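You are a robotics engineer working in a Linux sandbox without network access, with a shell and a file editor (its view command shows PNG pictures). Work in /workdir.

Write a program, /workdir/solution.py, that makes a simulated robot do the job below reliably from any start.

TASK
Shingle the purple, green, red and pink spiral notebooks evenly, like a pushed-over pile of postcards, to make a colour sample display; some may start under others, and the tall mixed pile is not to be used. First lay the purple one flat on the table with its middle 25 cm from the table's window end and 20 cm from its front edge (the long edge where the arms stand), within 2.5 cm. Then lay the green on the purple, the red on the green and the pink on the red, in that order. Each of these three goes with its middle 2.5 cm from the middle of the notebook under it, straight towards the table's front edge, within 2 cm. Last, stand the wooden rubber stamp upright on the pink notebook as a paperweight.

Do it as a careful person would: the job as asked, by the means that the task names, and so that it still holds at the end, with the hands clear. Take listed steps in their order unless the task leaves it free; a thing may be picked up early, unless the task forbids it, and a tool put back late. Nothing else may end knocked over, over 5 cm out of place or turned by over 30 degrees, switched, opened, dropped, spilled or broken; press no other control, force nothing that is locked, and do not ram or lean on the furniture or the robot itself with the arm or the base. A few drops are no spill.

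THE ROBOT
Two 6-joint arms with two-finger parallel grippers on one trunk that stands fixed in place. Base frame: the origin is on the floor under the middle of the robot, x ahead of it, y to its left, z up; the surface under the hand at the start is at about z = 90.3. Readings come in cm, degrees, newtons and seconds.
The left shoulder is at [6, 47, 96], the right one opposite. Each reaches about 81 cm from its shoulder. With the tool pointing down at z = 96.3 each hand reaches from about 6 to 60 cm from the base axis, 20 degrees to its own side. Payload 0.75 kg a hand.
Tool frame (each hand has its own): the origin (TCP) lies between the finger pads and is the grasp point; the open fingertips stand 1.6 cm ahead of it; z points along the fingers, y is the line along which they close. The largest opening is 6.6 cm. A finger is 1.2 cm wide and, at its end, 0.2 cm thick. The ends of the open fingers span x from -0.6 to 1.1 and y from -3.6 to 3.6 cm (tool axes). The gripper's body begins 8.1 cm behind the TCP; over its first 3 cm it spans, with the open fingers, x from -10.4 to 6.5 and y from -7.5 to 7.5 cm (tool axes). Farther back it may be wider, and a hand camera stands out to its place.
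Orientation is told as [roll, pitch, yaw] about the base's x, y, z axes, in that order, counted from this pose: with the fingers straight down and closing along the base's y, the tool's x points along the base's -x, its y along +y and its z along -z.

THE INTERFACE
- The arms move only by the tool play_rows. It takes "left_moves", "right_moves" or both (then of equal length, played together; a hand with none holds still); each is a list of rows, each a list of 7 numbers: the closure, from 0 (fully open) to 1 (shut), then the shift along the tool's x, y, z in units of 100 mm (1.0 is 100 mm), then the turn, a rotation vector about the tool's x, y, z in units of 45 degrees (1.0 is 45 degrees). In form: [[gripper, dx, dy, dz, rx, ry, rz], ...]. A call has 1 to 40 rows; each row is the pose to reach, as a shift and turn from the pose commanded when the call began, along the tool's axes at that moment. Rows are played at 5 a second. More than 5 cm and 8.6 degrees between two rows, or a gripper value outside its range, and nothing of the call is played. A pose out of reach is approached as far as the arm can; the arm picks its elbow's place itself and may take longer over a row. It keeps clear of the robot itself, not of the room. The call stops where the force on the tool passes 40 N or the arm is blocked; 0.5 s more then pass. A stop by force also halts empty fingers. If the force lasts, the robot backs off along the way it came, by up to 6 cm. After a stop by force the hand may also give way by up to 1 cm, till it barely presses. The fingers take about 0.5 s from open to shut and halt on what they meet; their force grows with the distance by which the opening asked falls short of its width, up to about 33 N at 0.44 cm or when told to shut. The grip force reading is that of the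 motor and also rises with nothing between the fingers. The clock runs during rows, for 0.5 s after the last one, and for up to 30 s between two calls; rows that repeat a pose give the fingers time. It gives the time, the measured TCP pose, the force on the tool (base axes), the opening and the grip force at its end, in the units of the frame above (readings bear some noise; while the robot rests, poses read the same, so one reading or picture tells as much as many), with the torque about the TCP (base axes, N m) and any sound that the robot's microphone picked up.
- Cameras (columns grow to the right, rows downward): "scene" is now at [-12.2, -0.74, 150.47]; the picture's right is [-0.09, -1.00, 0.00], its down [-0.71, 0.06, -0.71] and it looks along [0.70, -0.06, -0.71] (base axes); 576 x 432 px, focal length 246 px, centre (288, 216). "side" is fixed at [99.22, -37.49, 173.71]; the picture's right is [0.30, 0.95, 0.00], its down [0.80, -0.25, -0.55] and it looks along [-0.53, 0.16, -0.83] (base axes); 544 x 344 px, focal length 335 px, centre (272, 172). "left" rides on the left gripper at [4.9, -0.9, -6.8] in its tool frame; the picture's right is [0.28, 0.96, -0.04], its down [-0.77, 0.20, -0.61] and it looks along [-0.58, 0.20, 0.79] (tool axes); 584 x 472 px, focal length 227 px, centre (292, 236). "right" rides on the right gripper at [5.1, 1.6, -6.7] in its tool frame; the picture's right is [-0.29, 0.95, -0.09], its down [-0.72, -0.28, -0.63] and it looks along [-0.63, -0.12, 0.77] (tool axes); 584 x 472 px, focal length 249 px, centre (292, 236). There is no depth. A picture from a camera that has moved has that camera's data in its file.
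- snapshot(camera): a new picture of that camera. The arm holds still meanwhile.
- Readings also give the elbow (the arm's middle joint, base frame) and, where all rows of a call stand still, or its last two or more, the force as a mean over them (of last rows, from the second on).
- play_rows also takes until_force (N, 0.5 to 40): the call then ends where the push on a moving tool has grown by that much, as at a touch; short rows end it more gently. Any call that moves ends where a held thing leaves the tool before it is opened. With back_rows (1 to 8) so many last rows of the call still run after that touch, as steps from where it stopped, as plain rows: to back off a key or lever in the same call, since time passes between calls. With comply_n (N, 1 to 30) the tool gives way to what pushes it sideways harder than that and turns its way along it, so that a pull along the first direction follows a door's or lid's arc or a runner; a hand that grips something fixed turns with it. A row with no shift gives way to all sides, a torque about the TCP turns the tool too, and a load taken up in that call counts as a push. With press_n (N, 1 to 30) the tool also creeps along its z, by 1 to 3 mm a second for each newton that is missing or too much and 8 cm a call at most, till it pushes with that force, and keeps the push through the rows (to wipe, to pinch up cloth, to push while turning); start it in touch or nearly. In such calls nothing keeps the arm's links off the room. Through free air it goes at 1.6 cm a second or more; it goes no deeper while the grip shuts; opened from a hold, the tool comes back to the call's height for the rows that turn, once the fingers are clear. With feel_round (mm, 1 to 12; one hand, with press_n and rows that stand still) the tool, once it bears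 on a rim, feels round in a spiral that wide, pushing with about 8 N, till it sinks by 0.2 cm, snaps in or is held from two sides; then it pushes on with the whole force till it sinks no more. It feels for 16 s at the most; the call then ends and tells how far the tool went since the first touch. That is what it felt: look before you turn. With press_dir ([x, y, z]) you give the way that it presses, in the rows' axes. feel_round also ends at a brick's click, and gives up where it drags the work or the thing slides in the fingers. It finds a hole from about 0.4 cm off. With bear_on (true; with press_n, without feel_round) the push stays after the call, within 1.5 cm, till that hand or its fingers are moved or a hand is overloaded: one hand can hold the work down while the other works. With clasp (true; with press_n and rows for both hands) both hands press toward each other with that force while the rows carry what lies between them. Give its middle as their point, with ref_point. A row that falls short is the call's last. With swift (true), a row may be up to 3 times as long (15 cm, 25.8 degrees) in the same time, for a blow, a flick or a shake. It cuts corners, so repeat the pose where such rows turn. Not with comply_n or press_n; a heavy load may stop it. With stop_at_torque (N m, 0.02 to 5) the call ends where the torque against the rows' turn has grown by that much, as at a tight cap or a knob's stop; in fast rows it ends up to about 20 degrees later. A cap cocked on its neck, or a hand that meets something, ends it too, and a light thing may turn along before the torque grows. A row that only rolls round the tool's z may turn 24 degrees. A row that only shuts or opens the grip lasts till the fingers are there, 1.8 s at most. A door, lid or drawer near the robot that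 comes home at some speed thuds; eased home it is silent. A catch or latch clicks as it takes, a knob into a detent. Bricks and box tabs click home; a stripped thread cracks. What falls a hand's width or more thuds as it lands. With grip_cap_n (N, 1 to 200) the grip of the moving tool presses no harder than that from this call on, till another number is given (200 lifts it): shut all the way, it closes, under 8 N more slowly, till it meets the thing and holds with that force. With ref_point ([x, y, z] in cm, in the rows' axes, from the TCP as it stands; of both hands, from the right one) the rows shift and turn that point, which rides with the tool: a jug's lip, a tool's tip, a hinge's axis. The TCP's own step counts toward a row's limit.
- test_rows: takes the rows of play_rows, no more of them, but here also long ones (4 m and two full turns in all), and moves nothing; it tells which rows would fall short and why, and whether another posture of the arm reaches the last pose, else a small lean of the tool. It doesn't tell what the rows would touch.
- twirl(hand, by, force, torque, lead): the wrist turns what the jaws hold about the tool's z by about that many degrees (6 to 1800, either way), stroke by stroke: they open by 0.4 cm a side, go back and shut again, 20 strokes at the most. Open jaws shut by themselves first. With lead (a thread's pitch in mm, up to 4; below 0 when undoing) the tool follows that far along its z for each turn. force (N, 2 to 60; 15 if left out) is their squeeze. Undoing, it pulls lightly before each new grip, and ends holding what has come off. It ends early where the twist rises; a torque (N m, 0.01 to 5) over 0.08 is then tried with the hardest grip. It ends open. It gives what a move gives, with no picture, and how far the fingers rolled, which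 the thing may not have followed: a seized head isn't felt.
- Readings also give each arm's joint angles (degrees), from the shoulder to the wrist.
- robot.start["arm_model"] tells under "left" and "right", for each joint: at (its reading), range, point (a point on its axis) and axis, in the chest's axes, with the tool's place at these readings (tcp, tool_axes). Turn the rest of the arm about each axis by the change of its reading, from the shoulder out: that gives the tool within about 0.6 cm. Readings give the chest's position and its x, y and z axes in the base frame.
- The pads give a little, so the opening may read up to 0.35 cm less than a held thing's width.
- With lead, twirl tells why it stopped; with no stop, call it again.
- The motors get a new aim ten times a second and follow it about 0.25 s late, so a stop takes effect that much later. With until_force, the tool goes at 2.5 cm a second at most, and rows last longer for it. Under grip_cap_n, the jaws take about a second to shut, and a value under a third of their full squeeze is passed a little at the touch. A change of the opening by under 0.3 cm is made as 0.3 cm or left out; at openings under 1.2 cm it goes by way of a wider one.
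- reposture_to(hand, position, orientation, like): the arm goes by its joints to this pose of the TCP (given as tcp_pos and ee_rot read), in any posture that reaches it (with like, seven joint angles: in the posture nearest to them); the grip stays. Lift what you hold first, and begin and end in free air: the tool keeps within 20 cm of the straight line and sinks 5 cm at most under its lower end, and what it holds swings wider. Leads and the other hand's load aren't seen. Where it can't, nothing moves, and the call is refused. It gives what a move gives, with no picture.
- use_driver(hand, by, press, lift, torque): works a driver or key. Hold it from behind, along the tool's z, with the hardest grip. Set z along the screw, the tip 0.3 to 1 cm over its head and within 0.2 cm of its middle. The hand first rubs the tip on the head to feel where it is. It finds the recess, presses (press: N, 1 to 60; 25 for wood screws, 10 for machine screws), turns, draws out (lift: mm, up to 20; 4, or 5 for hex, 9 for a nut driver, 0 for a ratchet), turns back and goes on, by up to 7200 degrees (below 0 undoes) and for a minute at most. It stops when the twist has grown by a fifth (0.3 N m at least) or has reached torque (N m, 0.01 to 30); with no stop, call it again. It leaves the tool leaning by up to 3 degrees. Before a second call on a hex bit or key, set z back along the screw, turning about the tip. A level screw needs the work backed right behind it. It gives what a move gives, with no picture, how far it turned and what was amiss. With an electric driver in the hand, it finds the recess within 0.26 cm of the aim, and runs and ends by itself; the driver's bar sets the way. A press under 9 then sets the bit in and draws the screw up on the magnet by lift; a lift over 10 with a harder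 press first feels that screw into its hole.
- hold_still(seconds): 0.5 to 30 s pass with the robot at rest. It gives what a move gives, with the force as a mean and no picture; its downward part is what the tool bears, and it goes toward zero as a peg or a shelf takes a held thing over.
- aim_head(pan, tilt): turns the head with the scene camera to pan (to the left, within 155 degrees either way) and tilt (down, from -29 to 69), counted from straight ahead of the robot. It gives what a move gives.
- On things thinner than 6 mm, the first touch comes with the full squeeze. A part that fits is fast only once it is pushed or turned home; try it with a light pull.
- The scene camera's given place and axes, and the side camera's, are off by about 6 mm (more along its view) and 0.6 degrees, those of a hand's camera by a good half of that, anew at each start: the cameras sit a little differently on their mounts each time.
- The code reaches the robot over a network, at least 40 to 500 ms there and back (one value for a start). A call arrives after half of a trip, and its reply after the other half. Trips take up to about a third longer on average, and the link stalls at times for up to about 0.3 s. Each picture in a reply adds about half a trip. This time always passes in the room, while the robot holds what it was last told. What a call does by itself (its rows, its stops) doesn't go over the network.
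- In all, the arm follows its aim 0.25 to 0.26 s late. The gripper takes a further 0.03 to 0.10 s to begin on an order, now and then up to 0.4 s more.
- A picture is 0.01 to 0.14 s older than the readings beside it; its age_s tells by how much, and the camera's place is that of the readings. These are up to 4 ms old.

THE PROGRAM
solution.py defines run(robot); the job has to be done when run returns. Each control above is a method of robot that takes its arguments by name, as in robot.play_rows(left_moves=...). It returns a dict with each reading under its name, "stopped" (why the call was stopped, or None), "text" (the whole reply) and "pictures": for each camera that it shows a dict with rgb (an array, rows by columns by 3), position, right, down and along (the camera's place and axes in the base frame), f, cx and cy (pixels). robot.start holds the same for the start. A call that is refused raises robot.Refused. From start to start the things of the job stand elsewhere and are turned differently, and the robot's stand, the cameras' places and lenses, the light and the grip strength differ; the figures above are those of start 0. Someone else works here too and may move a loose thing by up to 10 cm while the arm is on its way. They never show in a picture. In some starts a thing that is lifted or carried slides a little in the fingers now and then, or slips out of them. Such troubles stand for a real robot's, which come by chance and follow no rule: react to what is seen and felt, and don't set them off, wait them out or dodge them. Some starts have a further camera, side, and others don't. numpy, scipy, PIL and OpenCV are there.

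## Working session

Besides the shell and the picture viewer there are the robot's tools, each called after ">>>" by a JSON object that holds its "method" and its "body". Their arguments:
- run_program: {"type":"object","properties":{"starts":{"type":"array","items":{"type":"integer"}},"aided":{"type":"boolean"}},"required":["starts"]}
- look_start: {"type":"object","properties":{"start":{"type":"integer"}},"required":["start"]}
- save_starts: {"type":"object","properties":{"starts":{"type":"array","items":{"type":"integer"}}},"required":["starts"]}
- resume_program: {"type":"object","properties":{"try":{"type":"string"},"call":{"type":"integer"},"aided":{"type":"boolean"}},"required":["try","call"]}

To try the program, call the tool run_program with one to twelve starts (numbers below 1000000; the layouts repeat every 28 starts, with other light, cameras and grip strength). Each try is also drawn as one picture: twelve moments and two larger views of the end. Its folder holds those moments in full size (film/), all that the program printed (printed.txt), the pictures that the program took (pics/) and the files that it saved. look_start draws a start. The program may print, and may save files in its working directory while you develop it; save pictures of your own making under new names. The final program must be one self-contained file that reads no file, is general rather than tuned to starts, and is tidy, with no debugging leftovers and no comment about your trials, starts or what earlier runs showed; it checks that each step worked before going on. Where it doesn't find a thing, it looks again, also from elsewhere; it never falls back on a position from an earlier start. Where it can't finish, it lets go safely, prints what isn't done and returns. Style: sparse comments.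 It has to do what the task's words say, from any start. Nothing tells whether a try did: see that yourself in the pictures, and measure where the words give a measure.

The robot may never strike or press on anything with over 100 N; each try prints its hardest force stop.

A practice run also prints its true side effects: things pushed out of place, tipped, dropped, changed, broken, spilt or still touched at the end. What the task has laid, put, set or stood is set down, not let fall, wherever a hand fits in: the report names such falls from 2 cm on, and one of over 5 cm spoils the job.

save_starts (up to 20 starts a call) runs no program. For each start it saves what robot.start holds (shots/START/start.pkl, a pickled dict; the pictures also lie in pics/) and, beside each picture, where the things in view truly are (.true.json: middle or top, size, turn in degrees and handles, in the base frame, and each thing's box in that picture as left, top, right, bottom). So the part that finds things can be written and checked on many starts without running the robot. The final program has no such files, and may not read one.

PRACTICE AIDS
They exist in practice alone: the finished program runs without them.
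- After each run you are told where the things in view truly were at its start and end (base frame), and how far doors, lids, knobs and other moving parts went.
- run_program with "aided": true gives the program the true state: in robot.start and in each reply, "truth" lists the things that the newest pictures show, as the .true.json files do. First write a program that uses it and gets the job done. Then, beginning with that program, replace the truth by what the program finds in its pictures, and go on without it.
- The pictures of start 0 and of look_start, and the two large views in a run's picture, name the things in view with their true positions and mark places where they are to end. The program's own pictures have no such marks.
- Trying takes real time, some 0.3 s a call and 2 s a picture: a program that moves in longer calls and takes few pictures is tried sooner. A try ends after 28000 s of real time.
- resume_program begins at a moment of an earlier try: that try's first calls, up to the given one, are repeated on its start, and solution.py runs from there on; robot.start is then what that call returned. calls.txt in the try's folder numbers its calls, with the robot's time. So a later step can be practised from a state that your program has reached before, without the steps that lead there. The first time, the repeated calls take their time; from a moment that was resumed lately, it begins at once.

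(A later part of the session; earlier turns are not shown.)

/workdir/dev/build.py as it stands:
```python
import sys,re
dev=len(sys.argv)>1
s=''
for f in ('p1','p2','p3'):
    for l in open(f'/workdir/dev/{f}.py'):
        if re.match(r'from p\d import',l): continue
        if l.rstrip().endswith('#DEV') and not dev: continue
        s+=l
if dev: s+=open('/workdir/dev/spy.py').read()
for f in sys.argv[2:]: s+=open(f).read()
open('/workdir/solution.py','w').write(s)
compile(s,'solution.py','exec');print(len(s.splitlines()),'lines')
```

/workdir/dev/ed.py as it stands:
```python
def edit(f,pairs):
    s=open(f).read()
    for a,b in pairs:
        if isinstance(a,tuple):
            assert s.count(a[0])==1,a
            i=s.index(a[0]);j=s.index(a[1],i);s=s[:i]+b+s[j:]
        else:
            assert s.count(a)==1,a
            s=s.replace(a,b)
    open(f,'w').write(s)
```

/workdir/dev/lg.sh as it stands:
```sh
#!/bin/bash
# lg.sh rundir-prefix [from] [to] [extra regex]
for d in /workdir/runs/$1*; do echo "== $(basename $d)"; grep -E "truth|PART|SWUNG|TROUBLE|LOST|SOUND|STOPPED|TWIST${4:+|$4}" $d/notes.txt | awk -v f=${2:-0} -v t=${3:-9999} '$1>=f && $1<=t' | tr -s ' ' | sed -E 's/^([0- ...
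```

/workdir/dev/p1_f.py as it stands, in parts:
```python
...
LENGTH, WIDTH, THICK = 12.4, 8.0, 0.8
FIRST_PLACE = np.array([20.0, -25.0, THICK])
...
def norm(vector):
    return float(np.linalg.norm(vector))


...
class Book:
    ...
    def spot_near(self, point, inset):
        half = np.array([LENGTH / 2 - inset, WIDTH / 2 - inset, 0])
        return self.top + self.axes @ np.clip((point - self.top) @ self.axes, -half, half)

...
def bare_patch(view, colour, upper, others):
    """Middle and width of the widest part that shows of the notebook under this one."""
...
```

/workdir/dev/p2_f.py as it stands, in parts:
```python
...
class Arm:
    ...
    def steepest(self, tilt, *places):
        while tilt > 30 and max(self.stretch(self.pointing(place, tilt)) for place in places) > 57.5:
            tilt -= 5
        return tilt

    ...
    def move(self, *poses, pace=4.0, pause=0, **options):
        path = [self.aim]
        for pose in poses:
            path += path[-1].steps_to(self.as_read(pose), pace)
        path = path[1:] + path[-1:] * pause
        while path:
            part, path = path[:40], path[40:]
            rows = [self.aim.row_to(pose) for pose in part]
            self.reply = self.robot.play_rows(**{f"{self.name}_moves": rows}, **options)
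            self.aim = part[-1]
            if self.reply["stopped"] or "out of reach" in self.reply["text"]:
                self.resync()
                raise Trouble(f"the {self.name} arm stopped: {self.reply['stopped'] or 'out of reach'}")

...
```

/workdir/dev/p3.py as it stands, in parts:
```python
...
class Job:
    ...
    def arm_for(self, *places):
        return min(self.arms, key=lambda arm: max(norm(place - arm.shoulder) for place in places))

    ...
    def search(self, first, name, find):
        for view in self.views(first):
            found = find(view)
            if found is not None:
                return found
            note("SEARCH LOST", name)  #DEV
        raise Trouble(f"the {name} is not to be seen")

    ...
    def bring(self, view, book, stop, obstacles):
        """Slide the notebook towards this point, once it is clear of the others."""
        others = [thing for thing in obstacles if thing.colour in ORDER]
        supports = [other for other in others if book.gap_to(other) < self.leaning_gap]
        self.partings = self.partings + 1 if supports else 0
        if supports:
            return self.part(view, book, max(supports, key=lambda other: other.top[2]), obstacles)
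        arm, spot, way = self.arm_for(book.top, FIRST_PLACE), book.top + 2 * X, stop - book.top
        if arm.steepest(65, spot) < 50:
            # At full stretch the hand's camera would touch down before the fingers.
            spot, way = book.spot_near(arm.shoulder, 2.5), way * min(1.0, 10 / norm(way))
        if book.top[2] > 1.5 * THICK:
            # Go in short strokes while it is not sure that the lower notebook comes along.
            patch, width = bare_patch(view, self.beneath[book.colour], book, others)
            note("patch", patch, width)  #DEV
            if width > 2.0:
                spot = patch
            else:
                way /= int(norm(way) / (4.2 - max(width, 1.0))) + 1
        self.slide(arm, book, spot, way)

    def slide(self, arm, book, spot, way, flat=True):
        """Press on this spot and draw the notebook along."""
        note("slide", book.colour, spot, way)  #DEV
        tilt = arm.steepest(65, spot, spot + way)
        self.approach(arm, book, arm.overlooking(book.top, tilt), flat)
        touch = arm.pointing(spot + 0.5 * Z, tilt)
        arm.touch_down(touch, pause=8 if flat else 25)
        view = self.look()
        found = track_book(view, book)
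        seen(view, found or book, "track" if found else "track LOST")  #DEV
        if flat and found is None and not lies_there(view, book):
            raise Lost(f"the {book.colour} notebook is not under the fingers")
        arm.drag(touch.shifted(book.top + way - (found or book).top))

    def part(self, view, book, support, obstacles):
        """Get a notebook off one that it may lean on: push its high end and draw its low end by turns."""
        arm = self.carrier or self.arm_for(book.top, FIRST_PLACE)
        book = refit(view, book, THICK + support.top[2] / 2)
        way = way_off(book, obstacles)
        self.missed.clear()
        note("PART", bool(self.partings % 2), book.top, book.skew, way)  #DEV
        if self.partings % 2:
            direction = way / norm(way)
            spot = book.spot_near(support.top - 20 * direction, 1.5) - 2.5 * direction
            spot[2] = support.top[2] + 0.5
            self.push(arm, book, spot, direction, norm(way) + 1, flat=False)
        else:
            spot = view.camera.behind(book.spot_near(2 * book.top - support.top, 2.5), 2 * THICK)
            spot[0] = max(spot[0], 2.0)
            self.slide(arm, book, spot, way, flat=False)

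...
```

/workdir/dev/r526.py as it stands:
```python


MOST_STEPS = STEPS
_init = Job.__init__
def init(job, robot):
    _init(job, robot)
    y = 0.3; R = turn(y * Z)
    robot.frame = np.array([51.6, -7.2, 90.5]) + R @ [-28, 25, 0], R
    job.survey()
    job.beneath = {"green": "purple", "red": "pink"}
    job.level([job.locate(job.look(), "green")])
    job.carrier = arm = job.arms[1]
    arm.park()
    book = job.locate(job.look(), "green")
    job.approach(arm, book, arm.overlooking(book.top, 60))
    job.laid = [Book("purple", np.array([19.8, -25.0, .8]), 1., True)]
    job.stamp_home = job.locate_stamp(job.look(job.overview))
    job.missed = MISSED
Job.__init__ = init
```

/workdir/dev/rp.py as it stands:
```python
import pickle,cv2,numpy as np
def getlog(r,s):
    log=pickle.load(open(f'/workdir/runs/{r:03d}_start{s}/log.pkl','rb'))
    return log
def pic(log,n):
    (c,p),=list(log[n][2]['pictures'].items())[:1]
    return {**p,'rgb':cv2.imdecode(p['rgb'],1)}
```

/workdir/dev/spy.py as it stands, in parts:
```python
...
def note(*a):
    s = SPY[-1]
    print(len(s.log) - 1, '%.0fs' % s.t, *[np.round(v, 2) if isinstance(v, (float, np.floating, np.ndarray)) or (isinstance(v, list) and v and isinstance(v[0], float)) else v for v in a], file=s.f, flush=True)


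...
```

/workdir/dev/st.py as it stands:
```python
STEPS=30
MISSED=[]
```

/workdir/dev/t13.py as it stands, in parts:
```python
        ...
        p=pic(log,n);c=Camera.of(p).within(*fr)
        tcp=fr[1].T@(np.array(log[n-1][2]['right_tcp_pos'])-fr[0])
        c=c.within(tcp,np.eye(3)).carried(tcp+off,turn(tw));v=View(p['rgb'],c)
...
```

>>> {"method": "resume_program", "body": {"try": "039_start526", "call": 322, "aided": true}}

```text
start 526: the program ran to its end; ended at 1014 s after 410 calls; force stops 0; side effects: none; picture: runs/043_start526/film.png
truly, at the start (base frame, cm): spiral notebook middle [35.7, -20.5, 91.6], turned -90.0 degrees; packing table window end top [51.6, -7.2, 90.5], turned -90.0 degrees; spiral notebook middle [37.2, -20.5, 90.8], turned -90.0 degrees; spiral notebook middle [35.5, 6.5, 91.6], turned -90.0 degrees; spiral notebook middle [37.0, 6.8, 90.8], turned -90.0 degrees; rubber stamp middle [63.7, -27.8, 94.4], turned -153.0 degrees; notebook cover middle [35.5, 6.7, 92.0], turned to -0.0 degrees (shut 0.0, open 185.0); notebook cover middle [37.0, 6.7, 91.2], turned to -0.0 degrees (shut 0.0, open 185.0); notebook cover middle [35.7, -20.3, 92.0], turned to -0.0 degrees (shut 0.0, open 185.0); notebook cover middle [37.2, -20.3, 91.2], turned to -0.0 degrees (shut 0.0, open 185.0); tape end middle [35.2, -53.8, 101.0], its own corners [[30.9, -52.6, 99.3], [30.9, -55.0, 99.3], [39.5, -55.0, 103.0], [39.5, -52.6, 103.0]], 100% lying open; tape reel middle [40.6, -53.8, 97.8], turned to 0.1 degrees (shut 0.0, open 360.0); tape dispenser middle [38.6, -53.8, 95.1], turned -90.0 degrees; wire nippers middle [57.7, -44.9, 91.0], turned -64.0 degrees; nipper handle middle [58.2, -49.0, 91.0], turned to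 -0.0 degrees (shut 0.0, open 16.0); ink pad middle [71.2, 6.1, 91.3], turned -108.0 degrees
truly, at the end (base frame, cm): spiral notebook middle [42.8, -7.2, 90.8], turned -90.0 degrees; packing table window end top [51.6, -7.2, 90.5], turned -90.0 degrees; spiral notebook middle [40.9, -7.5, 91.6], turned -80.0 degrees; spiral notebook middle [38.3, -7.4, 92.4], turned -89.0 degrees; spiral notebook middle [35.7, -6.9, 93.2], turned -89.0 degrees; rubber stamp middle [37.8, -7.4, 97.6], turned -120.0 degrees; tape end middle [35.2, -53.8, 101.0], its own corners [[30.9, -52.6, 99.3], [30.9, -55.0, 99.3], [39.5, -55.0, 103.0], [39.5, -52.6, 103.0]], 100% lying open; tape reel middle [40.6, -53.8, 97.8], turned to 0.1 degrees (shut 0.0, open 360.0); tape dispenser middle [38.6, -53.8, 95.1], turned -90.0 degrees; wire nippers middle [57.7, -44.9, 91.0], turned -64.0 degrees; nipper handle middle [58.2, -49.0, 91.0], turned to -0.0 degrees (shut 0.0, open 16.0); notebook cover middle [35.7, -7.1, 93.6], turned to -0.0 degrees (shut 0.0, open 185.0); notebook cover middle [61.6, -56.5, 95.2], turned to -0.0 degrees (shut 0.0, open 185.0); spiral notebook middle [61.6, -56.3, 94.8], turned -83.0 degrees; notebook cover middle [61.5, -57.0, 94.4], turned to -0.0 degrees (shut 0.0, open 185.0); spiral notebook middle [61.5, -57.1, 94.0], turned -83.0 degrees
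truly, parts that move: notebook cover turns from 0 (shut) to 185 (open) degrees: -0 at the start, -0 to -0 on the way, -0 at the end; notebook cover turns from 0 (shut) to 185 (open) degrees: -0 at the start, -0 to -0 on the way, -0 at the end; notebook cover turns from 0 (shut) to 185 (open) degrees: -0 at the start, -0 to -0 on the way, -0 at the end; notebook cover turns from 0 (shut) to 185 (open) degrees: -0 at the start, -0 to -0 on the way, -0 at the end; tape reel turns from 0 (shut) to 360 (open) degrees: 0.1 at the start, 0.1 to 0.1 on the way, 0.1 at the end; nipper handle turns from 0 (shut) to 16 (open) degrees: -0 at the start, -0 to -0 on the way, -0 at the end; notebook cover turns from 0 (shut) to 185 (open) degrees: -0 at the start, -0 to -0 on the way, -0 at the end; notebook cover turns from 0 (shut) to 185 (open) degrees: -0 at the start, -0 to -0 on the way, -0 at the end
Done.
```

```bash
cd /workdir/dev; ./lg.sh 043 0 9999 "slide|shut|NUDGED"
```

```text
== 043_start526
0 s[24.6 -16.9 0.3] y-67 s[23.7 -15. 1.1] y-59 s[23.7 -0.2 0.8] y78 t4 s[32.1 1. 0.3] y-68 r[13.7 -44.1 3.9] y50 s[-13.4 -53.2 4.3|2 s[19.2 -25. 0.3] y-0 s[17.1 -25. 1.1] y8 s[3.5 -19.3 0.8] y-35 t4 s[5.7 -11.1 0.3] y-1 r[40. -45.7 3.9] y-63|15 PARTT [1.6 -1.1 0.]|33 NUDGED right tip [0.7 -14.1 2.1] o 0.0|41 PARTF [1.6 -1.1 0.]|41 slide red [2. -18.5 1.6] [1.6 -1.1 0.]|52 s[17.3 -25.2 1.1] y10 s[4.3 -20.5 0.8] y-34 t4|52 PARTT [-0.8 -1.2 -0.]|71 NUDGED right tip [10.5 -20.2 2.1] o 0.0|78 PARTF [-0.8 -1.2 -0.]|78 slide red [2. -19.8 1.6] [-0.8 -1.2 -0.]|88 s[3.7 -21. 0.7] y-29 t4|88 PARTT [-0.7 -1.2 -0.]|103 NUDGED right tip [3.1 -16.2 1.3] o 0.0|110 s[3.5 -21.2 0.7] y-27 t4|110 slide pink [7.9 -11.3 0.8] [29.6 -8.6 0.]|123 PARTT [0.8 -0.4 0.]|138 NUDGED right tip [-1.0 -16.2 1.9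] o 0.0|145 PARTF [0.8 -0.4 0.]|145 slide red [2. -20.9 1.6] [0.8 -0.4 0.]|155 s[3.7 -21.5 0.3] y-27|155 slide pink [7.9 -11.3 0.8] [-0.3 1.8 0.]|167 s[5.7 -9.7 0.3] y-1|167 PARTT [0.4 0.8 0.]|181 NUDGED right tip [6.1 -26.6 2.0] o 0.0|188 PARTF [0.4 0.8 0.]|188 slide red [2. -21.2 1.6] [0.4 0.8 0.]|198 s[3.9 -20.9 0.3] y-28|198 slide pink [7.9 -10.0 0.8] [29.6 -11.4 0.]|211 PARTT [0.4 0.8 0.]|226 NUDGED right tip [6.3 -26.1 1.9] o 0.0|234 PARTF [0.4 0.8 0.]|234 slide red [2. -20.6 1.6] [0.4 0.8 0.]|244 s[4.2 -20.3 0.3] y-28|244 slide pink [7.9 -10.0 0.8] [29.6 -9.9 0.]|256 PARTT [-0.7 -1.3 -0.]|272 NUDGED right tip [9.9 -19.3 2.1] o 0.0|280 PARTF [-0.7 -1.3 -0.]|280 slide red [2. -20.0 1.6] [-0.7 -1.3 -0.]|290 s[3.5 -21.7 0.3] y-27|290 slide red [5.7 -21.9 0.8] [-1.1 0.7 0.]|301 s[3. -21.5 0.3] y-27|311 shut right tip [-1.7 -21.3 3.0] o 0.7|313 SWUNGr  0.7|319 s[2.5 -21.4 0.3] y-0|329 shut right tip [-1.4 -21.6 2.9] o 0.7|332 s[3.4 -25.5 5.4] y-1 t10|336 s[10.9 -25.1 6.1] y-0 t26|344 s[14.7 -25.1 1.9] y-0|344 slide pink [7.9 -10.0 0.8] [-3.3 0.0 0.]|357 s[3. -10. 0.3] y-1|368 shut left tip [-1.0 -10.0 2.8] o 0.7|371 s[3.3 -25.7 7.7] y-1 t10|374 s[8.6 -24.7 6.5] y1 t26|383 s[12.1 -24.6 2.7] y1|396 stamp shut right tip [42.1 -45.2 4.0] o 2.2|400 r[14.5 -25.3 9.9] y-31 t2|407 r[14.2 -25.1 7.1] y-30
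```

```bash
cd /workdir/dev; awk '($1>=110 && $1<=123)||($1>=198 && $1<=211)||($1>=155 && $1<=167)' ../runs/043_start526/notes.txt | grep -vE "locate|strip|miss" | tr -s ' ' | cut -c1-170; python3 - <<'E'
from rp import *
log=getlog(43,526)
for i in range(116,123):
    n,k,o=log[i];print(i,n,{a:(len(b) if 'moves' in a else b) for a,b in k.items()},o.get('right_tcp_pos'),o['text'][:200].replace('\n','|') if n=='play_rows' else '')
E
```

```text
110 570s truth s[ 3.5 -21.2 0.7] y-27 t4
110 570s slide pink [ 7.96 -11.39 0.8 ] [29.64 -8.61 0. ]
113 575s align right pink [ 0.54 0.49 -0.21 0.44 0.02 -0.51] [1. 1. 1. 0.85] drift 2.57
113 575s bias [ 0.16 1.29 -0.34] [ 2.84 5.07 -3.99] [ 66.9 -1.7 0. 109.4 -1.5 27. -5.4]
118 583s pressed right tip [ 8.42 -11.02 1.49] F [1.4 1.4 6.4] open 0.0
119 583s track pink [ 5.98 -11.42 0.8 ] 178.86 [1. 1. 0.7 0.2] err [ 0.21 -0.43 0.1 ] 0.16
120 590s dragged right tip [ 36.9 -18.97 -0.02] F [-24.7 -12. 3.3] open 0.0
123 595s PART True [ 3.52 -21.43 1.6 ] -28.49 [ 0.88 -0.48 0. ]
155 640s truth s[ 3.7 -21.5 0.3] y-27 t0
155 640s slide pink [ 7.97 -11.35 0.8 ] [-0.37 1.85 0. ]
158 645s align right pink [-0.02 -0.02 -0.18 0.49 0.37 -0.04] [1. 1. 1. 1.] drift 3.08
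158 645s bias [-0.43 1.4 -0.67] [ 3. 4.91 -3.07] [67.6 15. 0. 72.9 -3.6 67.5 -3.5]
162 652s pressed right tip [ 8.26 -10.94 0.38] F [ 3. 7.6 11.4] open 0.0
163 652s track pink [ 6. -11.35 0.8 ] 178.46 [1. 1. 0.2 0.75] err [ 0.13 -0.36 0.1 ] 0.76
164 653s dragged right tip [ 8.2 -9.58 0.36] F [ -6. -20.1 2.6] open 0.0
167 658s truth s[ 5.7 -9.7 0.3] y-1 t0
167 658s PART True [ 3.39 -21.68 1.6 ] -27.77 [0.47 0.88 0. ]
198 701s truth s[ 3.9 -20.9 0.3] y-28 t0
198 701s slide pink [ 7.91 -10.02 0.8 ] [ 29.69 -11.48 0. ]
202 707s align right pink [ 0.06 0.09 0.12 -0.03 0.01 -0.22] [1. 1. 1. 1.] drift 2.75
202 707s bias [ 0.17 1.36 -0.38] [ 3.01 5.24 -4.27] [ 68.1 -0.6 0. 108.5 -3.3 27.9 -4. ]
206 714s pressed right tip [ 8.15 -9.61 0.69] F [2.9 4.6 8.2] open 0.0
207 714s track pink [ 5.93 -10.01 0.8 ] 358.53 [0.7 0.15 1. 1. ] err [ 0.25 -0.33 0.1 ] -0.17
208 721s dragged right tip [ 36.43 -20.46 -0.17] F [-23.6 -11.2 3.5] open 0.0
211 726s PART True [ 3.64 -21.05 1.6 ] -28.3 [0.47 0.88 0. ]
116 play_rows {'right_moves': 1} [30.0, 5.68, 92.78] time_s: 579.4|left_tcp_pos: [28.71, 42.52, 112.83]|left_ee_rot: [0.7, -10.1, -1.2]|left_wrist_force: [9.5, -3.7, 6.8]|left_ft_torque: [-0.01, -0.4, 0.0]|left_opening: 6.58|left_grasp_force: 0.0|left_j
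117 play_rows {'right_moves': 1} [29.98, 5.71, 93.56] time_s: 580.3|left_tcp_pos: [28.71, 42.52, 112.83]|left_ee_rot: [0.7, -10.1, -1.2]|left_wrist_force: [7.7, -4.0, 6.0]|left_ft_torque: [-0.04, -0.39, 0.05]|left_opening: 6.58|left_grasp_force: 0.0|left
118 play_rows {'right_moves': 9, 'press_n': 3, 'press_dir': [0.6883545756937541, 0.09342502485660192, 0.7193328456646586]} [30.34, 6.12, 93.45] time_s: 582.7|left_tcp_pos: [28.71, 42.52, 112.83]|left_ee_rot: [0.7, -10.1, -1.2]|left_wrist_force: [8.8, -3.4, 6.8]|left_mean force: [8.48, -3.17, 6.04]|left_ft_torque: [-0.03, -0.39, 0.06]|left_ope
119 snapshot {'camera': 'scene'} None 
120 play_rows {'right_moves': 31, 'press_n': 3, 'press_dir': [0.6938092144027763, 0.09562824996672378, 0.7137814874442352]} [59.02, -1.6, 91.41] time_s: 589.9|left_tcp_pos: [28.71, 42.53, 112.83]|left_ee_rot: [0.7, -10.1, -1.2]|left_wrist_force: [7.6, -2.5, 6.3]|left_ft_torque: [-0.04, -0.38, 0.06]|left_opening: 6.58|left_grasp_force: 0.0|left
121 play_rows {'right_moves': 4} [59.89, -2.55, 93.28] time_s: 591.4|left_tcp_pos: [28.71, 42.53, 112.83]|left_ee_rot: [0.7, -10.1, -1.2]|left_wrist_force: [8.5, -3.5, 6.1]|left_ft_torque: [-0.05, -0.33, 0.02]|left_opening: 6.58|left_grasp_force: 0.1|left
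122 play_rows {'right_moves': 14} [28.15, -42.47, 111.95] time_s: 594.9|left_tcp_pos: [28.71, 42.53, 112.83]|left_ee_rot: [0.7, -10.1, -1.2]|left_wrist_force: [8.7, -2.9, 6.4]|left_ft_torque: [-0.04, -0.38, 0.05]|left_opening: 6.58|left_grasp_force: 0.1|left
```

```bash
cd /workdir/dev; cat > sl.py <<'E'
import glob,re,sys,numpy as np
np.set_printoptions(precision=1,suppress=True)
V=lambda s:np.array(s.split(),float)
R=[]
for f in sorted(glob.glob('/workdir/runs/*/notes.txt')):
    if int(f.split('/')[3][:3])<int(sys.argv[1]): continue
    L=open(f).read().splitlines()
    if not any('truth' in l for l in L): continue
    for i,l in enumerate(L):
        g=re.search(r'^(\d+) .* slide (\w+) \[(.*?)\] \[(.*?)\]',l)
        if not g or 'PART' in L[i-1]: continue
        spot,way=V(g[3]),V(g[4]);z=top=None;dr=None;fr=0;zd=None
        for m in L[i+1:i+25]:
            n=int(m.split()[0])
            if 'TROUBLE' in m and dr is None: break
            if ' pressed ' in m and z is None: z=V(re.search(r'tip \[(.*?)\]',m)[1])[2]-spot[2];arm=m.split()[3][0]
            if ' track ' in m and top is None: top=V(re.search(r'\[(.*?)\]',m)[1])
            if ' dragged ' in m and dr is None: dr=n;zd=V(re.search(r'tip \[(.*?)\]',m)[1])[2]-spot[2]
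            if dr and n>dr+4: break
            if dr and 'truth' in m:
                c=[V(t) for t in re.findall(r's\[(.*?)\]',m)]
                if c:
                    b=min(c,key=lambda p:np.linalg.norm((p+[0,0,.4]-top-way)*[1,1,6]));fr=(b-top)[:2]@way[:2]/(way@way)
                break
        if dr: R.append((f.split('/')[3],int(g[1]),arm,spot,way,z,zd,fr))
for name,sel in (('toward',lambda w:w[0]<-.5*np.linalg.norm(w)),('away',lambda w:w[0]>.5*np.linalg.norm(w)),('side',lambda w:abs(w[0])<=.5*np.linalg.norm(w))):
    S=[r for r in R if sel(r[4]) and np.linalg.norm(r[4])>2.2]
    print(name,len(S),'bad',sum(r[-1]<.4 for r in S),'z pct',np.percentile([r[5] for r in S],[5,50,95]))
    for r in S:
        if r[-1]<.4 or name=='away': print('  ',*r[:5],'z %.1f zd %.1f fr %.2f'%r[5:])
E
python3 sl.py 22
```

```text
toward 212 bad 47 z pct [-0.4 -0.   0.2]
   034_start523 383 r [ 14.  -11.1   1.6] [-2.4 -0.   0. ] z -0.0 zd -0.0 fr 0.20
   035_start524 529 l [ 32.5 -15.9   0.8] [-5.4  3.4  0. ] z 0.1 zd 0.1 fr 0.00
   035_start524 539 l [ 32.5 -15.9   0.8] [-3.9  3.4  0. ] z 0.1 zd 0.1 fr 0.00
   035_start524 549 l [ 32.5 -15.9   0.8] [-5.4  3.4  0. ] z 0.1 zd 0.2 fr 0.00
   035_start524 559 l [ 32.5 -15.9   0.8] [-3.9  3.4  0. ] z 0.1 zd 0.1 fr 0.00
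   035_start524 569 l [ 32.5 -15.9   0.8] [-3.9  3.4  0. ] z 0.1 zd 0.1 fr 0.00
   035_start524 579 l [ 32.5 -15.9   0.8] [-5.4  3.4  0. ] z 0.1 zd 0.2 fr 0.00
   035_start524 590 l [ 32.5 -15.9   0.8] [-5.4  3.4  0. ] z 0.1 zd 0.2 fr 0.00
   035_start524 600 l [ 32.5 -15.9   0.8] [-5.4  3.4  0. ] z 0.1 zd 0.1 fr 0.00
   035_start524 610 l [ 32.5 -15.9   0.8] [-3.9  3.4  0. ] z 0.1 zd 0.1 fr 0.00
   035_start524 620 l [ 32.5 -15.9   0.8] [-3.9  3.4  0. ] z 0.1 zd 0.1 fr 0.00
   035_start524 631 l [ 32.5 -15.9   0.8] [-5.4  3.4  0. ] z 0.1 zd 0.1 fr 0.00
   035_start524 641 l [ 32.5 -15.9   0.8] [-3.9  3.4  0. ] z 0.1 zd 0.1 fr 0.00
   035_start524 651 l [ 32.5 -15.9   0.8] [-3.9  3.4  0. ] z 0.1 zd 0.1 fr 0.00
   035_start524 661 l [ 32.5 -15.9   0.8] [-5.4  3.4  0. ] z 0.1 zd 0.2 fr 0.00
   035_start524 671 l [ 32.5 -15.9   0.8] [-3.9  3.4  0. ] z 0.1 zd 0.1 fr 0.00
   035_start524 681 l [ 32.5 -15.9   0.8] [-5.4  3.4  0. ] z 0.2 zd 0.2 fr 0.00
   035_start524 691 l [ 32.5 -15.9   0.8] [-3.9  3.4  0. ] z 0.1 zd 0.2 fr 0.00
   035_start524 701 l [ 32.5 -15.9   0.8] [-5.4  3.4  0. ] z 0.1 zd 0.2 fr 0.00
   035_start524 712 l [ 32.5 -15.9   0.8] [-5.4  3.4  0. ] z 0.2 zd 0.2 fr 0.00
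   035_start524 723 l [ 32.5 -15.9   0.8] [-5.4  3.4  0. ] z 0.2 zd 0.2 fr 0.00
   035_start524 734 l [ 32.5 -15.9   0.8] [-5.5  3.4  0. ] z 0.2 zd 0.2 fr 0.00
   035_start524 745 l [ 32.5 -15.9   0.8] [-5.4  3.4  0. ] z 0.1 zd 0.2 fr 0.00
   035_start524 756 l [ 32.6 -15.9   0.8] [-5.5  3.4  0. ] z 0.2 zd 0.2 fr 0.00
   035_start524 767 l [ 32.5 -15.9   0.8] [-5.4  3.4  0. ] z 0.1 zd 0.2 fr 0.00
   035_start524 777 l [ 32.6 -15.9   0.8] [-5.5  3.4  0. ] z 0.1 zd 0.2 fr 0.00
   035_start524 788 l [ 32.5 -15.9   0.8] [-5.4  3.4  0. ] z 0.1 zd 0.2 fr 0.00
   035_start524 798 l [ 32.5 -15.9   0.8] [-5.5  3.4  0. ] z 0.1 zd 0.2 fr 0.00
   035_start524 809 l [ 32.5 -15.9   0.8] [-5.4  3.4  0. ] z 0.1 zd 0.2 fr 0.00
   035_start524 819 l [ 32.5 -15.9   0.8] [-5.4  3.4  0. ] z 0.1 zd 0.1 fr 0.00
   035_start524 830 l [ 32.5 -15.9   0.8] [-5.4  3.4  0. ] z 0.1 zd 0.2 fr 0.00
   035_start524 841 l [ 32.5 -15.9   0.8] [-5.4  3.4  0. ] z 0.1 zd 0.2 fr 0.00
   035_start524 852 l [ 32.5 -15.9   0.8] [-5.4  3.4  0. ] z 0.1 zd 0.2 fr 0.00
   035_start524 862 l [ 32.5 -15.9   0.8] [-5.5  3.4  0. ] z 0.1 zd 0.2 fr 0.00
   035_start524 873 l [ 32.6 -15.9   0.8] [-5.5  3.4  0. ] z 0.1 zd 0.2 fr 0.00
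   035_start524 884 l [ 32.5 -15.9   0.8] [-5.4  3.4  0. ] z 0.1 zd 0.2 fr 0.00
   035_start524 894 l [ 32.5 -15.9   0.8] [-5.4  3.4  0. ] z 0.1 zd 0.2 fr 0.00
   035_start524 904 l [ 32.5 -15.9   0.8] [-5.5  3.4  0. ] z 0.1 zd 0.2 fr 0.00
   035_start524 914 l [ 32.6 -15.9   0.8] [-5.5  3.4  0. ] z 0.2 zd 0.2 fr 0.00
   035_start524 925 l [ 32.5 -15.9   0.8] [-5.5  3.4  0. ] z 0.1 zd 0.1 fr 0.00
   035_start524 936 l [ 32.6 -15.9   0.8] [-5.5  3.4  0. ] z 0.2 zd 0.2 fr 0.00
   035_start524 946 l [ 32.6 -15.9   0.8] [-5.5  3.4  0. ] z 0.1 zd 0.2 fr 0.00
   035_start524 957 l [ 32.6 -15.9   0.8] [-5.5  3.4  0. ] z 0.1 zd 0.2 fr 0.00
   035_start524 967 l [ 32.6 -15.9   0.8] [-5.5  3.4  0. ] z 0.1 zd 0.2 fr 0.00
   035_start524 977 l [ 32.6 -15.9   0.8] [-5.5  3.4  0. ] z 0.1 zd 0.2 fr 0.00
   035_start524 988 l [ 32.6 -15.9   0.8] [-5.5  3.4  0. ] z 0.1 zd 0.2 fr 0.00
   040_start526 108 r [ 14.3 -11.2   1.6] [-2.4  0.   0. ] z -0.3 zd -0.2 fr 0.36
away 5 bad 3 z pct [-0.4 -0.1  0.5]
   034_start524 275 l [ 28.3 -13.9   0.8] [ 2.8 -0.1  0. ] z -0.4 zd -0.6 fr 0.76
   034_start524 319 l [ 24.9 -10.5   0.8] [ 4.2 -1.5  0. ] z -0.4 zd -0.6 fr 0.81
   043_start526 110 r [  8.  -11.4   0.8] [29.6 -8.6  0. ] z 0.7 zd -0.8 fr 0.00
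   043_start526 198 r [  7.9 -10.    0.8] [ 29.7 -11.5   0. ] z -0.1 zd -1.0 fr 0.00
   043_start526 244 r [  7.9 -10.    0.8] [ 29.7 -10.    0. ] z -0.1 zd -1.0 fr 0.00
side 16 bad 0 z pct [-0.4 -0.2  0.1]
```

```bash
cd /workdir/dev; python3 build.py; python3 t41.py 400 | tail -8 | cut -c1-250; python3 - <<'E'
from ed import edit
edit('p3.py',[
(("        arm, spot, way = self.arm_for(book.top, FIRST_PLACE)","    def slide("),
'''        arm, spot, stroke = self.arm_for(book.top, FIRST_PLACE), book.top + 2 * X, 12.0
        if arm.steepest(65, spot) < 50:
            # At full stretch the hand's camera would touch down before the fingers.
            spot = book.spot_near(arm.shoulder, 2.5)
        if book.top[2] > 1.5 * THICK:
            # Go in short strokes while it is not sure that the lower notebook comes along.
            patch, width = bare_patch(view, self.beneath[book.colour], book, others)
            note("patch", patch, width)  #DEV
            if width > 2.0:
                spot = patch
            else:
                stroke = 4.2 - max(width, 1.0)
        way = stop - book.top
        self.slide(arm, book, spot, way / (int(norm(way) / stroke) + 1))

'''),
])
E
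python3 build.py; python3 t41.py 400 | tail -8 | cut -c1-250; cat t41.py
```

```text
1274 lines
1275 lines
import sys,time,importlib.util,numpy as np
sp=importlib.util.spec_from_file_location('S','/workdir/solution.py');S=importlib.util.module_from_spec(sp);sys.modules['S']=S;sp.loader.exec_module(S)
from S import *
np.set_printoptions(precision=1,suppress=True,linewidth=200)
S.bare_patch=lambda v,c,b,o:(b.top,1.5)
class Done(Exception):pass
class W(Job):
    def __init__(s): s.beneath={};s.laid=[];s.stamp_home=None;s.hits=[];s.log=[]
    def locate_stamp(s,v): return s.foot
    def arm_for(s,*a): return type("A",(),{"steepest":lambda *a:65})()
    def within_reach(s,b,g): return FRONT[(abs(FRONT+27)<(11 if abs(b.skew)>15 else 21))]
    def go(s,book,way,tag):
        tops=np.linspace(book.top,book.top+way,40)
        for o in [*s.laid,*s.loose.values()]:
            if o.colour!=book.colour:
                g=replace(book,top=tops).gap_to(o)
                if g.min()<min(g[0],0)-0.3 and not (tag and g[0]<0): s.hits.append((book.colour[0],o.colour[:2],round(g.min(),1)))
        g=min(replace(book,top=t).beyond_rim(s.foot) for t in tops)-2
        if g<min(book.beyond_rim(s.foot)-2,0)-.3: s.hits.append((book.colour[0],'stamp',round(g,1)))
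        s.loose[book.colour]=book.shifted(way+np.r_[s.rnd.normal(0,.3,2),0]);s.log.append(f"{tag}{book.colour[0]}{(book.top+way)[:2]}")
    def slide(s,arm,book,spot,way,flat=True): s.go(book,way,'')
    def part(s,v,book,sup,obs): s.go(book,way_off(book,obs),'P')
    def straighten(s,book): s.loose[book.colour]=replace(book,top=np.array([2.9,*book.top[1:]]),heading=book.skew-2*np.clip(book.skew/2,-22,22));s.log.append('S')
    def carry(s,b,g): raise Done
bad=0;t=time.time();N=int(sys.argv[1]);steps=[]
for seed in range(N):
    r=np.random.RandomState(seed);w=W();w.rnd=r;k=r.randint(4)
    w.laid=[Book(ORDER[i],FIRST_PLACE+i*SHINGLE_STEP,0.,True) for i in range(k)]
    goal=Book(ORDER[k],FIRST_PLACE+k*SHINGLE_STEP,0.,True);ys=r.permutation([-11.,-39.])
    while True:
        w.foot=np.array([r.uniform(27,42),r.uniform(-48,-19),0])
        if goal.squared_at(FIRST_PLACE).beyond_rim(w.foot)>5:break
    w.loose={}
    if k<3:
        n=2 if k<2 else 1;c=ORDER[2] if k<2 else 'pink'
        w.loose[c]=Book(c,np.array([12,ys[0],n*THICK]),0.,True)
        if n==2:w.beneath['red']='pink'
    while True:
        base=goal.top if seed%2 else np.array([12,ys[1],0])
        top=base+turn(r.uniform(0,360)*Z)@X*r.uniform(4,10);top[2]=THICK
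        b=Book(ORDER[k],top,r.uniform(-80,80),True)
        if b.beyond_rim(w.foot)>2.5 and top[1]<-4:break
    w.loose[b.colour]=b;ok=False
    for i in range(30):
        try: w.fetch(None,w.loose[b.colour],goal,[o for c,o in w.loose.items() if c!=b.colour])
        except Done: ok=True;break
    steps.append(i)
    if not ok or any(h[2]<-1 for h in w.hits):
        bad+=1
        if bad<9:print(seed,k,ok,top[:2],round(b.skew),'pile',ys[0],'st',w.foot[:2],[(a,b_,float(c)) for a,b_,c in w.hits[:3]],' '.join(w.log[:12]))
print(bad,'of',N,'time',(time.time()-t)/sum(steps),np.bincount(steps))Traceback (most recent call last):
  File "/workdir/dev/t41.py", line 45, in <module>
    try: w.fetch(None,w.loose[b.colour],goal,[o for c,o in w.loose.items() if c!=b.colour])
         ~~~~~~~^^^^^^^^^^^^^^^^^^^^^^^^^^^^^^^^^^^^^^^^^^^^^^^^^^^^^^^^^^^^^^^^^^^^^^^^^^^
  File "/workdir/solution.py", line 1075, in fetch
    reserved = lane_to(goal) + (trail(book, stops) if gap > self.leaning_gap and not at_edge else [])
                                                            ^^^^^^^^^^^^^^^^
  File "/workdir/solution.py", line 1029, in leaning_gap
    return TOUCHING if self.partings < 2 else -0.3
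                       ^^^^^^^^^^^^^
AttributeError: 'W' object has no attribute 'partings'
Traceback (most recent call last):
  File "/workdir/dev/t41.py", line 45, in <module>
    try: w.fetch(None,w.loose[b.colour],goal,[o for c,o in w.loose.items() if c!=b.colour])
         ~~~~~~~^^^^^^^^^^^^^^^^^^^^^^^^^^^^^^^^^^^^^^^^^^^^^^^^^^^^^^^^^^^^^^^^^^^^^^^^^^^
  File "/workdir/solution.py", line 1075, in fetch
    reserved = lane_to(goal) + (trail(book, stops) if gap > self.leaning_gap and not at_edge else [])
                                                            ^^^^^^^^^^^^^^^^
  File "/workdir/solution.py", line 1029, in leaning_gap
    return TOUCHING if self.partings < 2 else -0.3
                       ^^^^^^^^^^^^^
AttributeError: 'W' object has no attribute 'partings'
```

```bash
cd /workdir/dev; sed -i 's/s.hits=\[\];s.log=\[\]/s.hits=[];s.log=[];s.partings=0/' t41.py; cp final_39.py ../solution.py; python3 t41.py 400 | tail -9 | cut -c1-200; python3 build.py; python3 t41.py 400 | tail -9 | cut -c1-200
```

```text
189 3 True [  5.2 -24.9] 32 pile -39.0 st [ 32.7 -23.3] [('p', 'pu', -1.1)] Pp[ 13.1 -37.7] p[  2.6 -37.8] S
238 3 True [ 16.3 -12. ] -71 pile -39.0 st [ 41.2 -20.8] [('p', 'gr', -1.3), ('p', 're', -1.1)] p[  2.3 -12.5] p[  2.3 -12.5] p[  2.3 -27. ] S Pp[ 10.1 -12.6] p[ 2.6 -9.5] p[  2.6 -37.6] S
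252 3 True [  3.5 -11.6] -24 pile -39.0 st [ 33.5 -40.8] [('p', 're', -1.2)] p[  2.6 -11. ] p[  2.6 -33. ] S Pp[  2.9 -34.9]
291 3 True [  5.1 -20.7] -21 pile -11.0 st [ 37.1 -29.1] [('p', 're', -1.1)] Pp[  8.1 -12.7] p[ 2.6 -9.5] p[  2.6 -35.8] S
4 of 400 time 0.06129930902896764 [  0  27 133 154  49  16   6   0   3   1   1   1   0   0   1   3   4   0   0   0   0   0   0   0   0   0   0   1]
1275 lines
189 3 True [  5.2 -24.9] 32 pile -39.0 st [ 32.7 -23.3] [('p', 'pu', -1.1)] Pp[ 13.1 -37.7] p[  2.6 -37.8] S
247 3 False [ 19.2 -21. ] -19 pile -11.0 st [ 40.6 -23.9] [('p', 're', -0.8), ('p', 're', -1.0), ('p', 're', -1.0)] Pp[ 21.9 -13. ] p[ 12.3 -13.3] p[  2.6 -14. ] p[  2.5 -25.7] Pp[  6.8 -13.1] p[  2.6
252 3 True [  3.5 -11.6] -24 pile -39.0 st [ 33.5 -40.8] [('p', 're', -1.1), ('p', 're', -1.1)] p[  2.6 -11. ] p[  2.7 -22. ] Pp[  7.  -12.8] p[  2.6 -11. ] p[  2.4 -20.1] Pp[  6.2 -12.8] p[  2.6 -11.
356 3 True [ 9.  -6.5] -63 pile -39.0 st [ 34.6 -33.6] [('p', 're', -1.1), ('p', 're', -0.9)] p[  2.6 -12.5] p[  2.4 -21.1] S Pp[  5.5 -13.1] p[  2.6 -14. ] p[  2.7 -23.7] Pp[  6.  -12.9] p[  2.6 -14.
362 3 False [15.9 -8.8] -52 pile -39.0 st [ 34.3 -26.1] [('p', 're', -0.3), ('p', 're', -0.7), ('p', 'gr', -0.3)] p[ 9.3 -9.9] p[  2.6 -11. ] p[  2.6 -11. ] p[  2.2 -20. ] Pp[ 12.5 -11.7] p[  2.6 -11.
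372 3 True [  3.7 -16.3] -50 pile -39.0 st [ 29.2 -47.4] [('p', 're', -1.0), ('p', 'gr', -1.1), ('p', 're', -0.8)] Pp[  9.5 -11.5] p[  2.6 -12.5] p[  2.7 -21.6] Pp[ 14.3 -11.8] p[  2.6 -12.5] p[  2.6 
6 of 400 time 0.055994258252126235 [  0  20  69 179  70  19  12   2   5   4   1   3   1   1   0   3   0   3   3   1   1   0   1   0   0   0   0   0   0   2]
```

```bash
cd /workdir/dev; python3 - <<'E'
from ed import edit
edit('p3.py',[
(("        arm, spot, stroke = self.arm_for(book.top, FIRST_PLACE)","    def slide("),
'''        arm, spot, way = self.arm_for(book.top, FIRST_PLACE), book.top + 2 * X, stop - book.top
        if arm.steepest(65, spot, spot + way) < 50:
            way *= min(1.0, 10 / norm(way))
        if arm.steepest(65, spot) < 50:
            # At full stretch the hand's camera would touch down before the fingers.
            spot = book.spot_near(arm.shoulder, 2.5)
        if book.top[2] > 1.5 * THICK:
            # Go in short strokes while it is not sure that the lower notebook comes along.
            patch, width = bare_patch(view, self.beneath[book.colour], book, others)
            note("patch", patch, width)  #DEV
            if width > 2.0:
                spot = patch
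            else:
                way /= int(norm(way) / (4.2 - max(width, 1.0))) + 1
        self.slide(arm, book, spot, way)

'''),
])
E
python3 build.py; python3 t41.py 400 | tail -9 | cut -c1-200; printf 'STEPS=45\nMISSED=["red","red"]\n' > st.py; python3 build.py dev st.py res.py r526.py
```

```text
1276 lines
189 3 True [  5.2 -24.9] 32 pile -39.0 st [ 32.7 -23.3] [('p', 'pu', -1.1)] Pp[ 13.1 -37.7] p[  2.6 -37.8] S
238 3 True [ 16.3 -12. ] -71 pile -39.0 st [ 41.2 -20.8] [('p', 'gr', -1.3), ('p', 're', -1.1)] p[  2.3 -12.5] p[  2.3 -12.5] p[  2.3 -27. ] S Pp[ 10.1 -12.6] p[ 2.6 -9.5] p[  2.6 -37.6] S
252 3 True [  3.5 -11.6] -24 pile -39.0 st [ 33.5 -40.8] [('p', 're', -1.2)] p[  2.6 -11. ] p[  2.6 -33. ] S Pp[  2.9 -34.9]
291 3 True [  5.1 -20.7] -21 pile -11.0 st [ 37.1 -29.1] [('p', 're', -1.1)] Pp[  8.1 -12.7] p[ 2.6 -9.5] p[  2.6 -35.8] S
4 of 400 time 0.061106856262580375 [  0  27 133 154  49  16   6   0   3   1   1   1   0   0   1   3   3   1   0   0   0   0   1]
1432 lines
```

>>> {"method": "resume_program", "body": {"try": "039_start526", "call": 175, "aided": true}}

```text
start 526: the program ran to its end; ended at 664 s after 307 calls; force stops 0; side effects: none; picture: runs/044_start526/film.png
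truly, at the start (base frame, cm): spiral notebook middle [35.7, -20.5, 91.6], turned -90.0 degrees; packing table window end top [51.6, -7.2, 90.5], turned -90.0 degrees; spiral notebook middle [37.2, -20.5, 90.8], turned -90.0 degrees; spiral notebook middle [35.5, 6.5, 91.6], turned -90.0 degrees; spiral notebook middle [37.0, 6.8, 90.8], turned -90.0 degrees; rubber stamp middle [63.7, -27.8, 94.4], turned -153.0 degrees; notebook cover middle [35.5, 6.7, 92.0], turned to -0.0 degrees (shut 0.0, open 185.0); notebook cover middle [37.0, 6.7, 91.2], turned to -0.0 degrees (shut 0.0, open 185.0); notebook cover middle [35.7, -20.3, 92.0], turned to -0.0 degrees (shut 0.0, open 185.0); notebook cover middle [37.2, -20.3, 91.2], turned to -0.0 degrees (shut 0.0, open 185.0); tape end middle [35.2, -53.8, 101.0], its own corners [[30.9, -52.6, 99.3], [30.9, -55.0, 99.3], [39.5, -55.0, 103.0], [39.5, -52.6, 103.0]], 100% lying open; tape reel middle [40.6, -53.8, 97.8], turned to 0.1 degrees (shut 0.0, open 360.0); tape dispenser middle [38.6, -53.8, 95.1], turned -90.0 degrees; wire nippers middle [57.7, -44.9, 91.0], turned -64.0 degrees; nipper handle middle [58.2, -49.0, 91.0], turned to -0.0 degrees (shut 0.0, open 16.0); ink pad middle [71.2, 6.1, 91.3], turned -108.0 degrees
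truly, at the end (base frame, cm): spiral notebook middle [43.1, -7.2, 90.8], turned -90.0 degrees; packing table window end top [51.6, -7.2, 90.5], turned -90.0 degrees; spiral notebook middle [41.4, -6.9, 91.6], turned -85.0 degrees; spiral notebook middle [38.9, -6.8, 92.4], turned -88.0 degrees; spiral notebook middle [36.5, -6.2, 93.2], turned -90.0 degrees; rubber stamp middle [38.4, -7.2, 97.6], turned -123.0 degrees; tape end middle [35.2, -53.8, 101.0], its own corners [[30.9, -52.6, 99.3], [30.9, -55.0, 99.3], [39.5, -55.0, 103.0], [39.5, -52.6, 103.0]], 100% lying open; tape reel middle [40.6, -53.8, 97.8], turned to 0.1 degrees (shut 0.0, open 360.0); tape dispenser middle [38.6, -53.8, 95.1], turned -90.0 degrees; wire nippers middle [57.7, -44.9, 91.0], turned -64.0 degrees; nipper handle middle [58.2, -49.0, 91.0], turned to -0.0 degrees (shut 0.0, open 16.0); notebook cover middle [61.6, -56.5, 95.2], turned to -0.0 degrees (shut 0.0, open 185.0); spiral notebook middle [61.6, -56.3, 94.8], turned -83.0 degrees; notebook cover middle [61.5, -57.0, 94.4], turned to -0.0 degrees (shut 0.0, open 185.0); spiral notebook middle [61.5, -57.1, 94.0], turned -83.0 degrees; notebook cover middle [61.5, -56.8, 93.6], turned to -0.0 degrees (shut 0.0, open 185.0)
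truly, parts that move: notebook cover turns from 0 (shut) to 185 (open) degrees: -0 at the start, -0 to -0 on the way, -0 at the end; notebook cover turns from 0 (shut) to 185 (open) degrees: -0 at the start, -0 to -0 on the way, -0 at the end; notebook cover turns from 0 (shut) to 185 (open) degrees: -0 at the start, -0 to -0 on the way, -0 at the end; notebook cover turns from 0 (shut) to 185 (open) degrees: -0 at the start, -0 to -0 on the way, -0 at the end; tape reel turns from 0 (shut) to 360 (open) degrees: 0.1 at the start, 0.1 to 0.1 on the way, 0.1 at the end; nipper handle turns from 0 (shut) to 16 (open) degrees: -0 at the start, -0 to -0 on the way, -0 at the end; notebook cover turns from 0 (shut) to 185 (open) degrees: -0 at the start, -0 to -0 on the way, -0 at the end; notebook cover turns from 0 (shut) to 185 (open) degrees: -0 at the start, -0 to -0 on the way, -0 at the end
Done.
```

```bash
cd /workdir/dev; ./lg.sh 044 1 9999 "slide|shut"
```

```text
== 044_start526
2 s[19.5 -25. 0.3] y-0 s[17.1 -25.1 1.1] y-1 s[3.1 -11.6 1.1] y-2 s[5.7 -11.1 0.3] y-1 r[40. -45.7 3.9] y-63|16 PARTT [-0.3 -8.9 -0.]|56 s[1.6 -14.9 1.1] y-47|56 PARTF [4.6 -5.2 0.]|56 slide red [2. -16.0 1.6] [4.6 -5.2 0.]|65 s[18. -25.9 1.1] y1 s[5.4 -19.5 0.8] y-45 t4|86 s[17.8 -24.6 1.1] y5 s[4.7 -19.3 0.8] y-40 t4|86 PARTT [-1.6 -1.8 -0.]|116 PARTF [-1.6 -1.8 -0.]|116 slide red [2. -18.2 1.6] [-1.6 -1.8 -0.]|126 s[3.7 -20.1 0.8] y-33 t4|126 PARTT [-0.8 -1.2 -0.]|151 s[3.4 -20.4 0.8] y-31 t4|151 PARTF [0.8 -0.5 0.]|151 slide red [5.2 -23.5 1.6] [0.8 -0.5 0.]|161 PARTT [0.8 -0.5 0.]|186 s[3.6 -20.8 0.7] y-32 t4|186 PARTF [-0.8 -1.2 -0.]|186 slide red [5.8 -24.1 1.6] [-0.8 -1.2 -0.]|198 s[2.6 -22. 0.3] y-28|207 shut right tip [-2.1 -22.0 2.8] o 0.7|209 SWUNGr  0.7|215 s[2.3 -21.9 0.3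] y-0|226 shut right tip [-1.7 -22.2 2.7] o 0.7|229 s[3.4 -24.8 5.3] y-0 t9|233 s[11.7 -24.2 5.9] y1 t25|242 s[15.3 -24.5 1.9] y2|242 slide pink [7.9 -11.2 0.8] [-3.3 0.0 0.]|252 s[3. -11.2 0.3] y-1|265 shut left tip [-1.1 -11.3 2.9] o 0.7|268 s[3.3 -25. 7.5] y-1 t9|272 s[9.2 -24.3 6.6] y-0 t25|281 s[12.9 -23.9 2.7] y-0|292 stamp shut right tip [41.8 -44.8 4.3] o 2.2|297 r[14.6 -24.9 9.7] y-33 t6|304 r[14.8 -24.9 7.1] y-33
```

```bash
cd /workdir/dev; python3 - <<'E'
from ed import edit
edit('p3.py',[
("""            spot = book.spot_near(support.top - 20 * direction, 1.5) - 2.5 * direction
""","""            high_part = book.top if book.colour in self.beneath else support.top
            spot = book.spot_near(high_part - 20 * direction, 1.5) - 2.5 * direction
"""),
("push its high end and draw its low end by turns","push its high part and draw its low end by turns"),
])
E
python3 build.py dev st.py res.py r526.py
```

```text
1433 lines
```

>>> {"method": "resume_program", "body": {"try": "039_start526", "call": 175, "aided": true}}

```text
start 526: the program ran to its end; ended at 682 s after 316 calls; force stops 0; side effects: none; picture: runs/045_start526/film.png
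truly, at the start (base frame, cm): spiral notebook middle [35.7, -20.5, 91.6], turned -90.0 degrees; packing table window end top [51.6, -7.2, 90.5], turned -90.0 degrees; spiral notebook middle [37.2, -20.5, 90.8], turned -90.0 degrees; spiral notebook middle [35.5, 6.5, 91.6], turned -90.0 degrees; spiral notebook middle [37.0, 6.8, 90.8], turned -90.0 degrees; rubber stamp middle [63.7, -27.8, 94.4], turned -153.0 degrees; notebook cover middle [35.5, 6.7, 92.0], turned to -0.0 degrees (shut 0.0, open 185.0); notebook cover middle [37.0, 6.7, 91.2], turned to -0.0 degrees (shut 0.0, open 185.0); notebook cover middle [35.7, -20.3, 92.0], turned to -0.0 degrees (shut 0.0, open 185.0); notebook cover middle [37.2, -20.3, 91.2], turned to -0.0 degrees (shut 0.0, open 185.0); tape end middle [35.2, -53.8, 101.0], its own corners [[30.9, -52.6, 99.3], [30.9, -55.0, 99.3], [39.5, -55.0, 103.0], [39.5, -52.6, 103.0]], 100% lying open; tape reel middle [40.6, -53.8, 97.8], turned to 0.1 degrees (shut 0.0, open 360.0); tape dispenser middle [38.6, -53.8, 95.1], turned -90.0 degrees; wire nippers middle [57.7, -44.9, 91.0], turned -64.0 degrees; nipper handle middle [58.2, -49.0, 91.0], turned to -0.0 degrees (shut 0.0, open 16.0); ink pad middle [71.2, 6.1, 91.3], turned -108.0 degrees
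truly, at the end (base frame, cm): spiral notebook middle [43.1, -7.2, 90.8], turned -90.0 degrees; packing table window end top [51.6, -7.2, 90.5], turned -90.0 degrees; spiral notebook middle [40.9, -7.4, 91.6], turned -92.0 degrees; spiral notebook middle [38.0, -7.3, 92.4], turned -92.0 degrees; spiral notebook middle [36.0, -6.7, 93.2], turned -82.0 degrees; rubber stamp middle [38.4, -7.5, 97.6], turned -122.0 degrees; tape end middle [35.2, -53.8, 101.0], its own corners [[30.9, -52.6, 99.3], [30.9, -55.0, 99.3], [39.5, -55.0, 103.0], [39.5, -52.6, 103.0]], 100% lying open; tape reel middle [40.6, -53.8, 97.8], turned to 0.1 degrees (shut 0.0, open 360.0); tape dispenser middle [38.6, -53.8, 95.1], turned -90.0 degrees; wire nippers middle [57.7, -44.9, 91.0], turned -64.0 degrees; nipper handle middle [58.2, -49.0, 91.0], turned to -0.0 degrees (shut 0.0, open 16.0); notebook cover middle [36.0, -6.8, 93.6], turned to -0.0 degrees (shut 0.0, open 185.0); notebook cover middle [61.6, -56.5, 95.2], turned to -0.0 degrees (shut 0.0, open 185.0); spiral notebook middle [61.6, -56.3, 94.8], turned -83.0 degrees; notebook cover middle [61.5, -57.0, 94.4], turned to -0.0 degrees (shut 0.0, open 185.0); notebook cover middle [38.0, -7.1, 92.8], turned to -0.0 degrees (shut 0.0, open 185.0)
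truly, parts that move: notebook cover turns from 0 (shut) to 185 (open) degrees: -0 at the start, -0 to -0 on the way, -0 at the end; notebook cover turns from 0 (shut) to 185 (open) degrees: -0 at the start, -0 to -0 on the way, -0 at the end; notebook cover turns from 0 (shut) to 185 (open) degrees: -0 at the start, -0 to -0 on the way, -0 at the end; notebook cover turns from 0 (shut) to 185 (open) degrees: -0 at the start, -0 to -0 on the way, -0 at the end; tape reel turns from 0 (shut) to 360 (open) degrees: 0.1 at the start, 0.1 to 0.1 on the way, 0.1 at the end; nipper handle turns from 0 (shut) to 16 (open) degrees: -0 at the start, -0 to -0 on the way, -0 at the end; notebook cover turns from 0 (shut) to 185 (open) degrees: -0 at the start, -0 to -0 on the way, -0 at the end; notebook cover turns from 0 (shut) to 185 (open) degrees: -0 at the start, -0 to -0 on the way, -0 at the end
Done.
```

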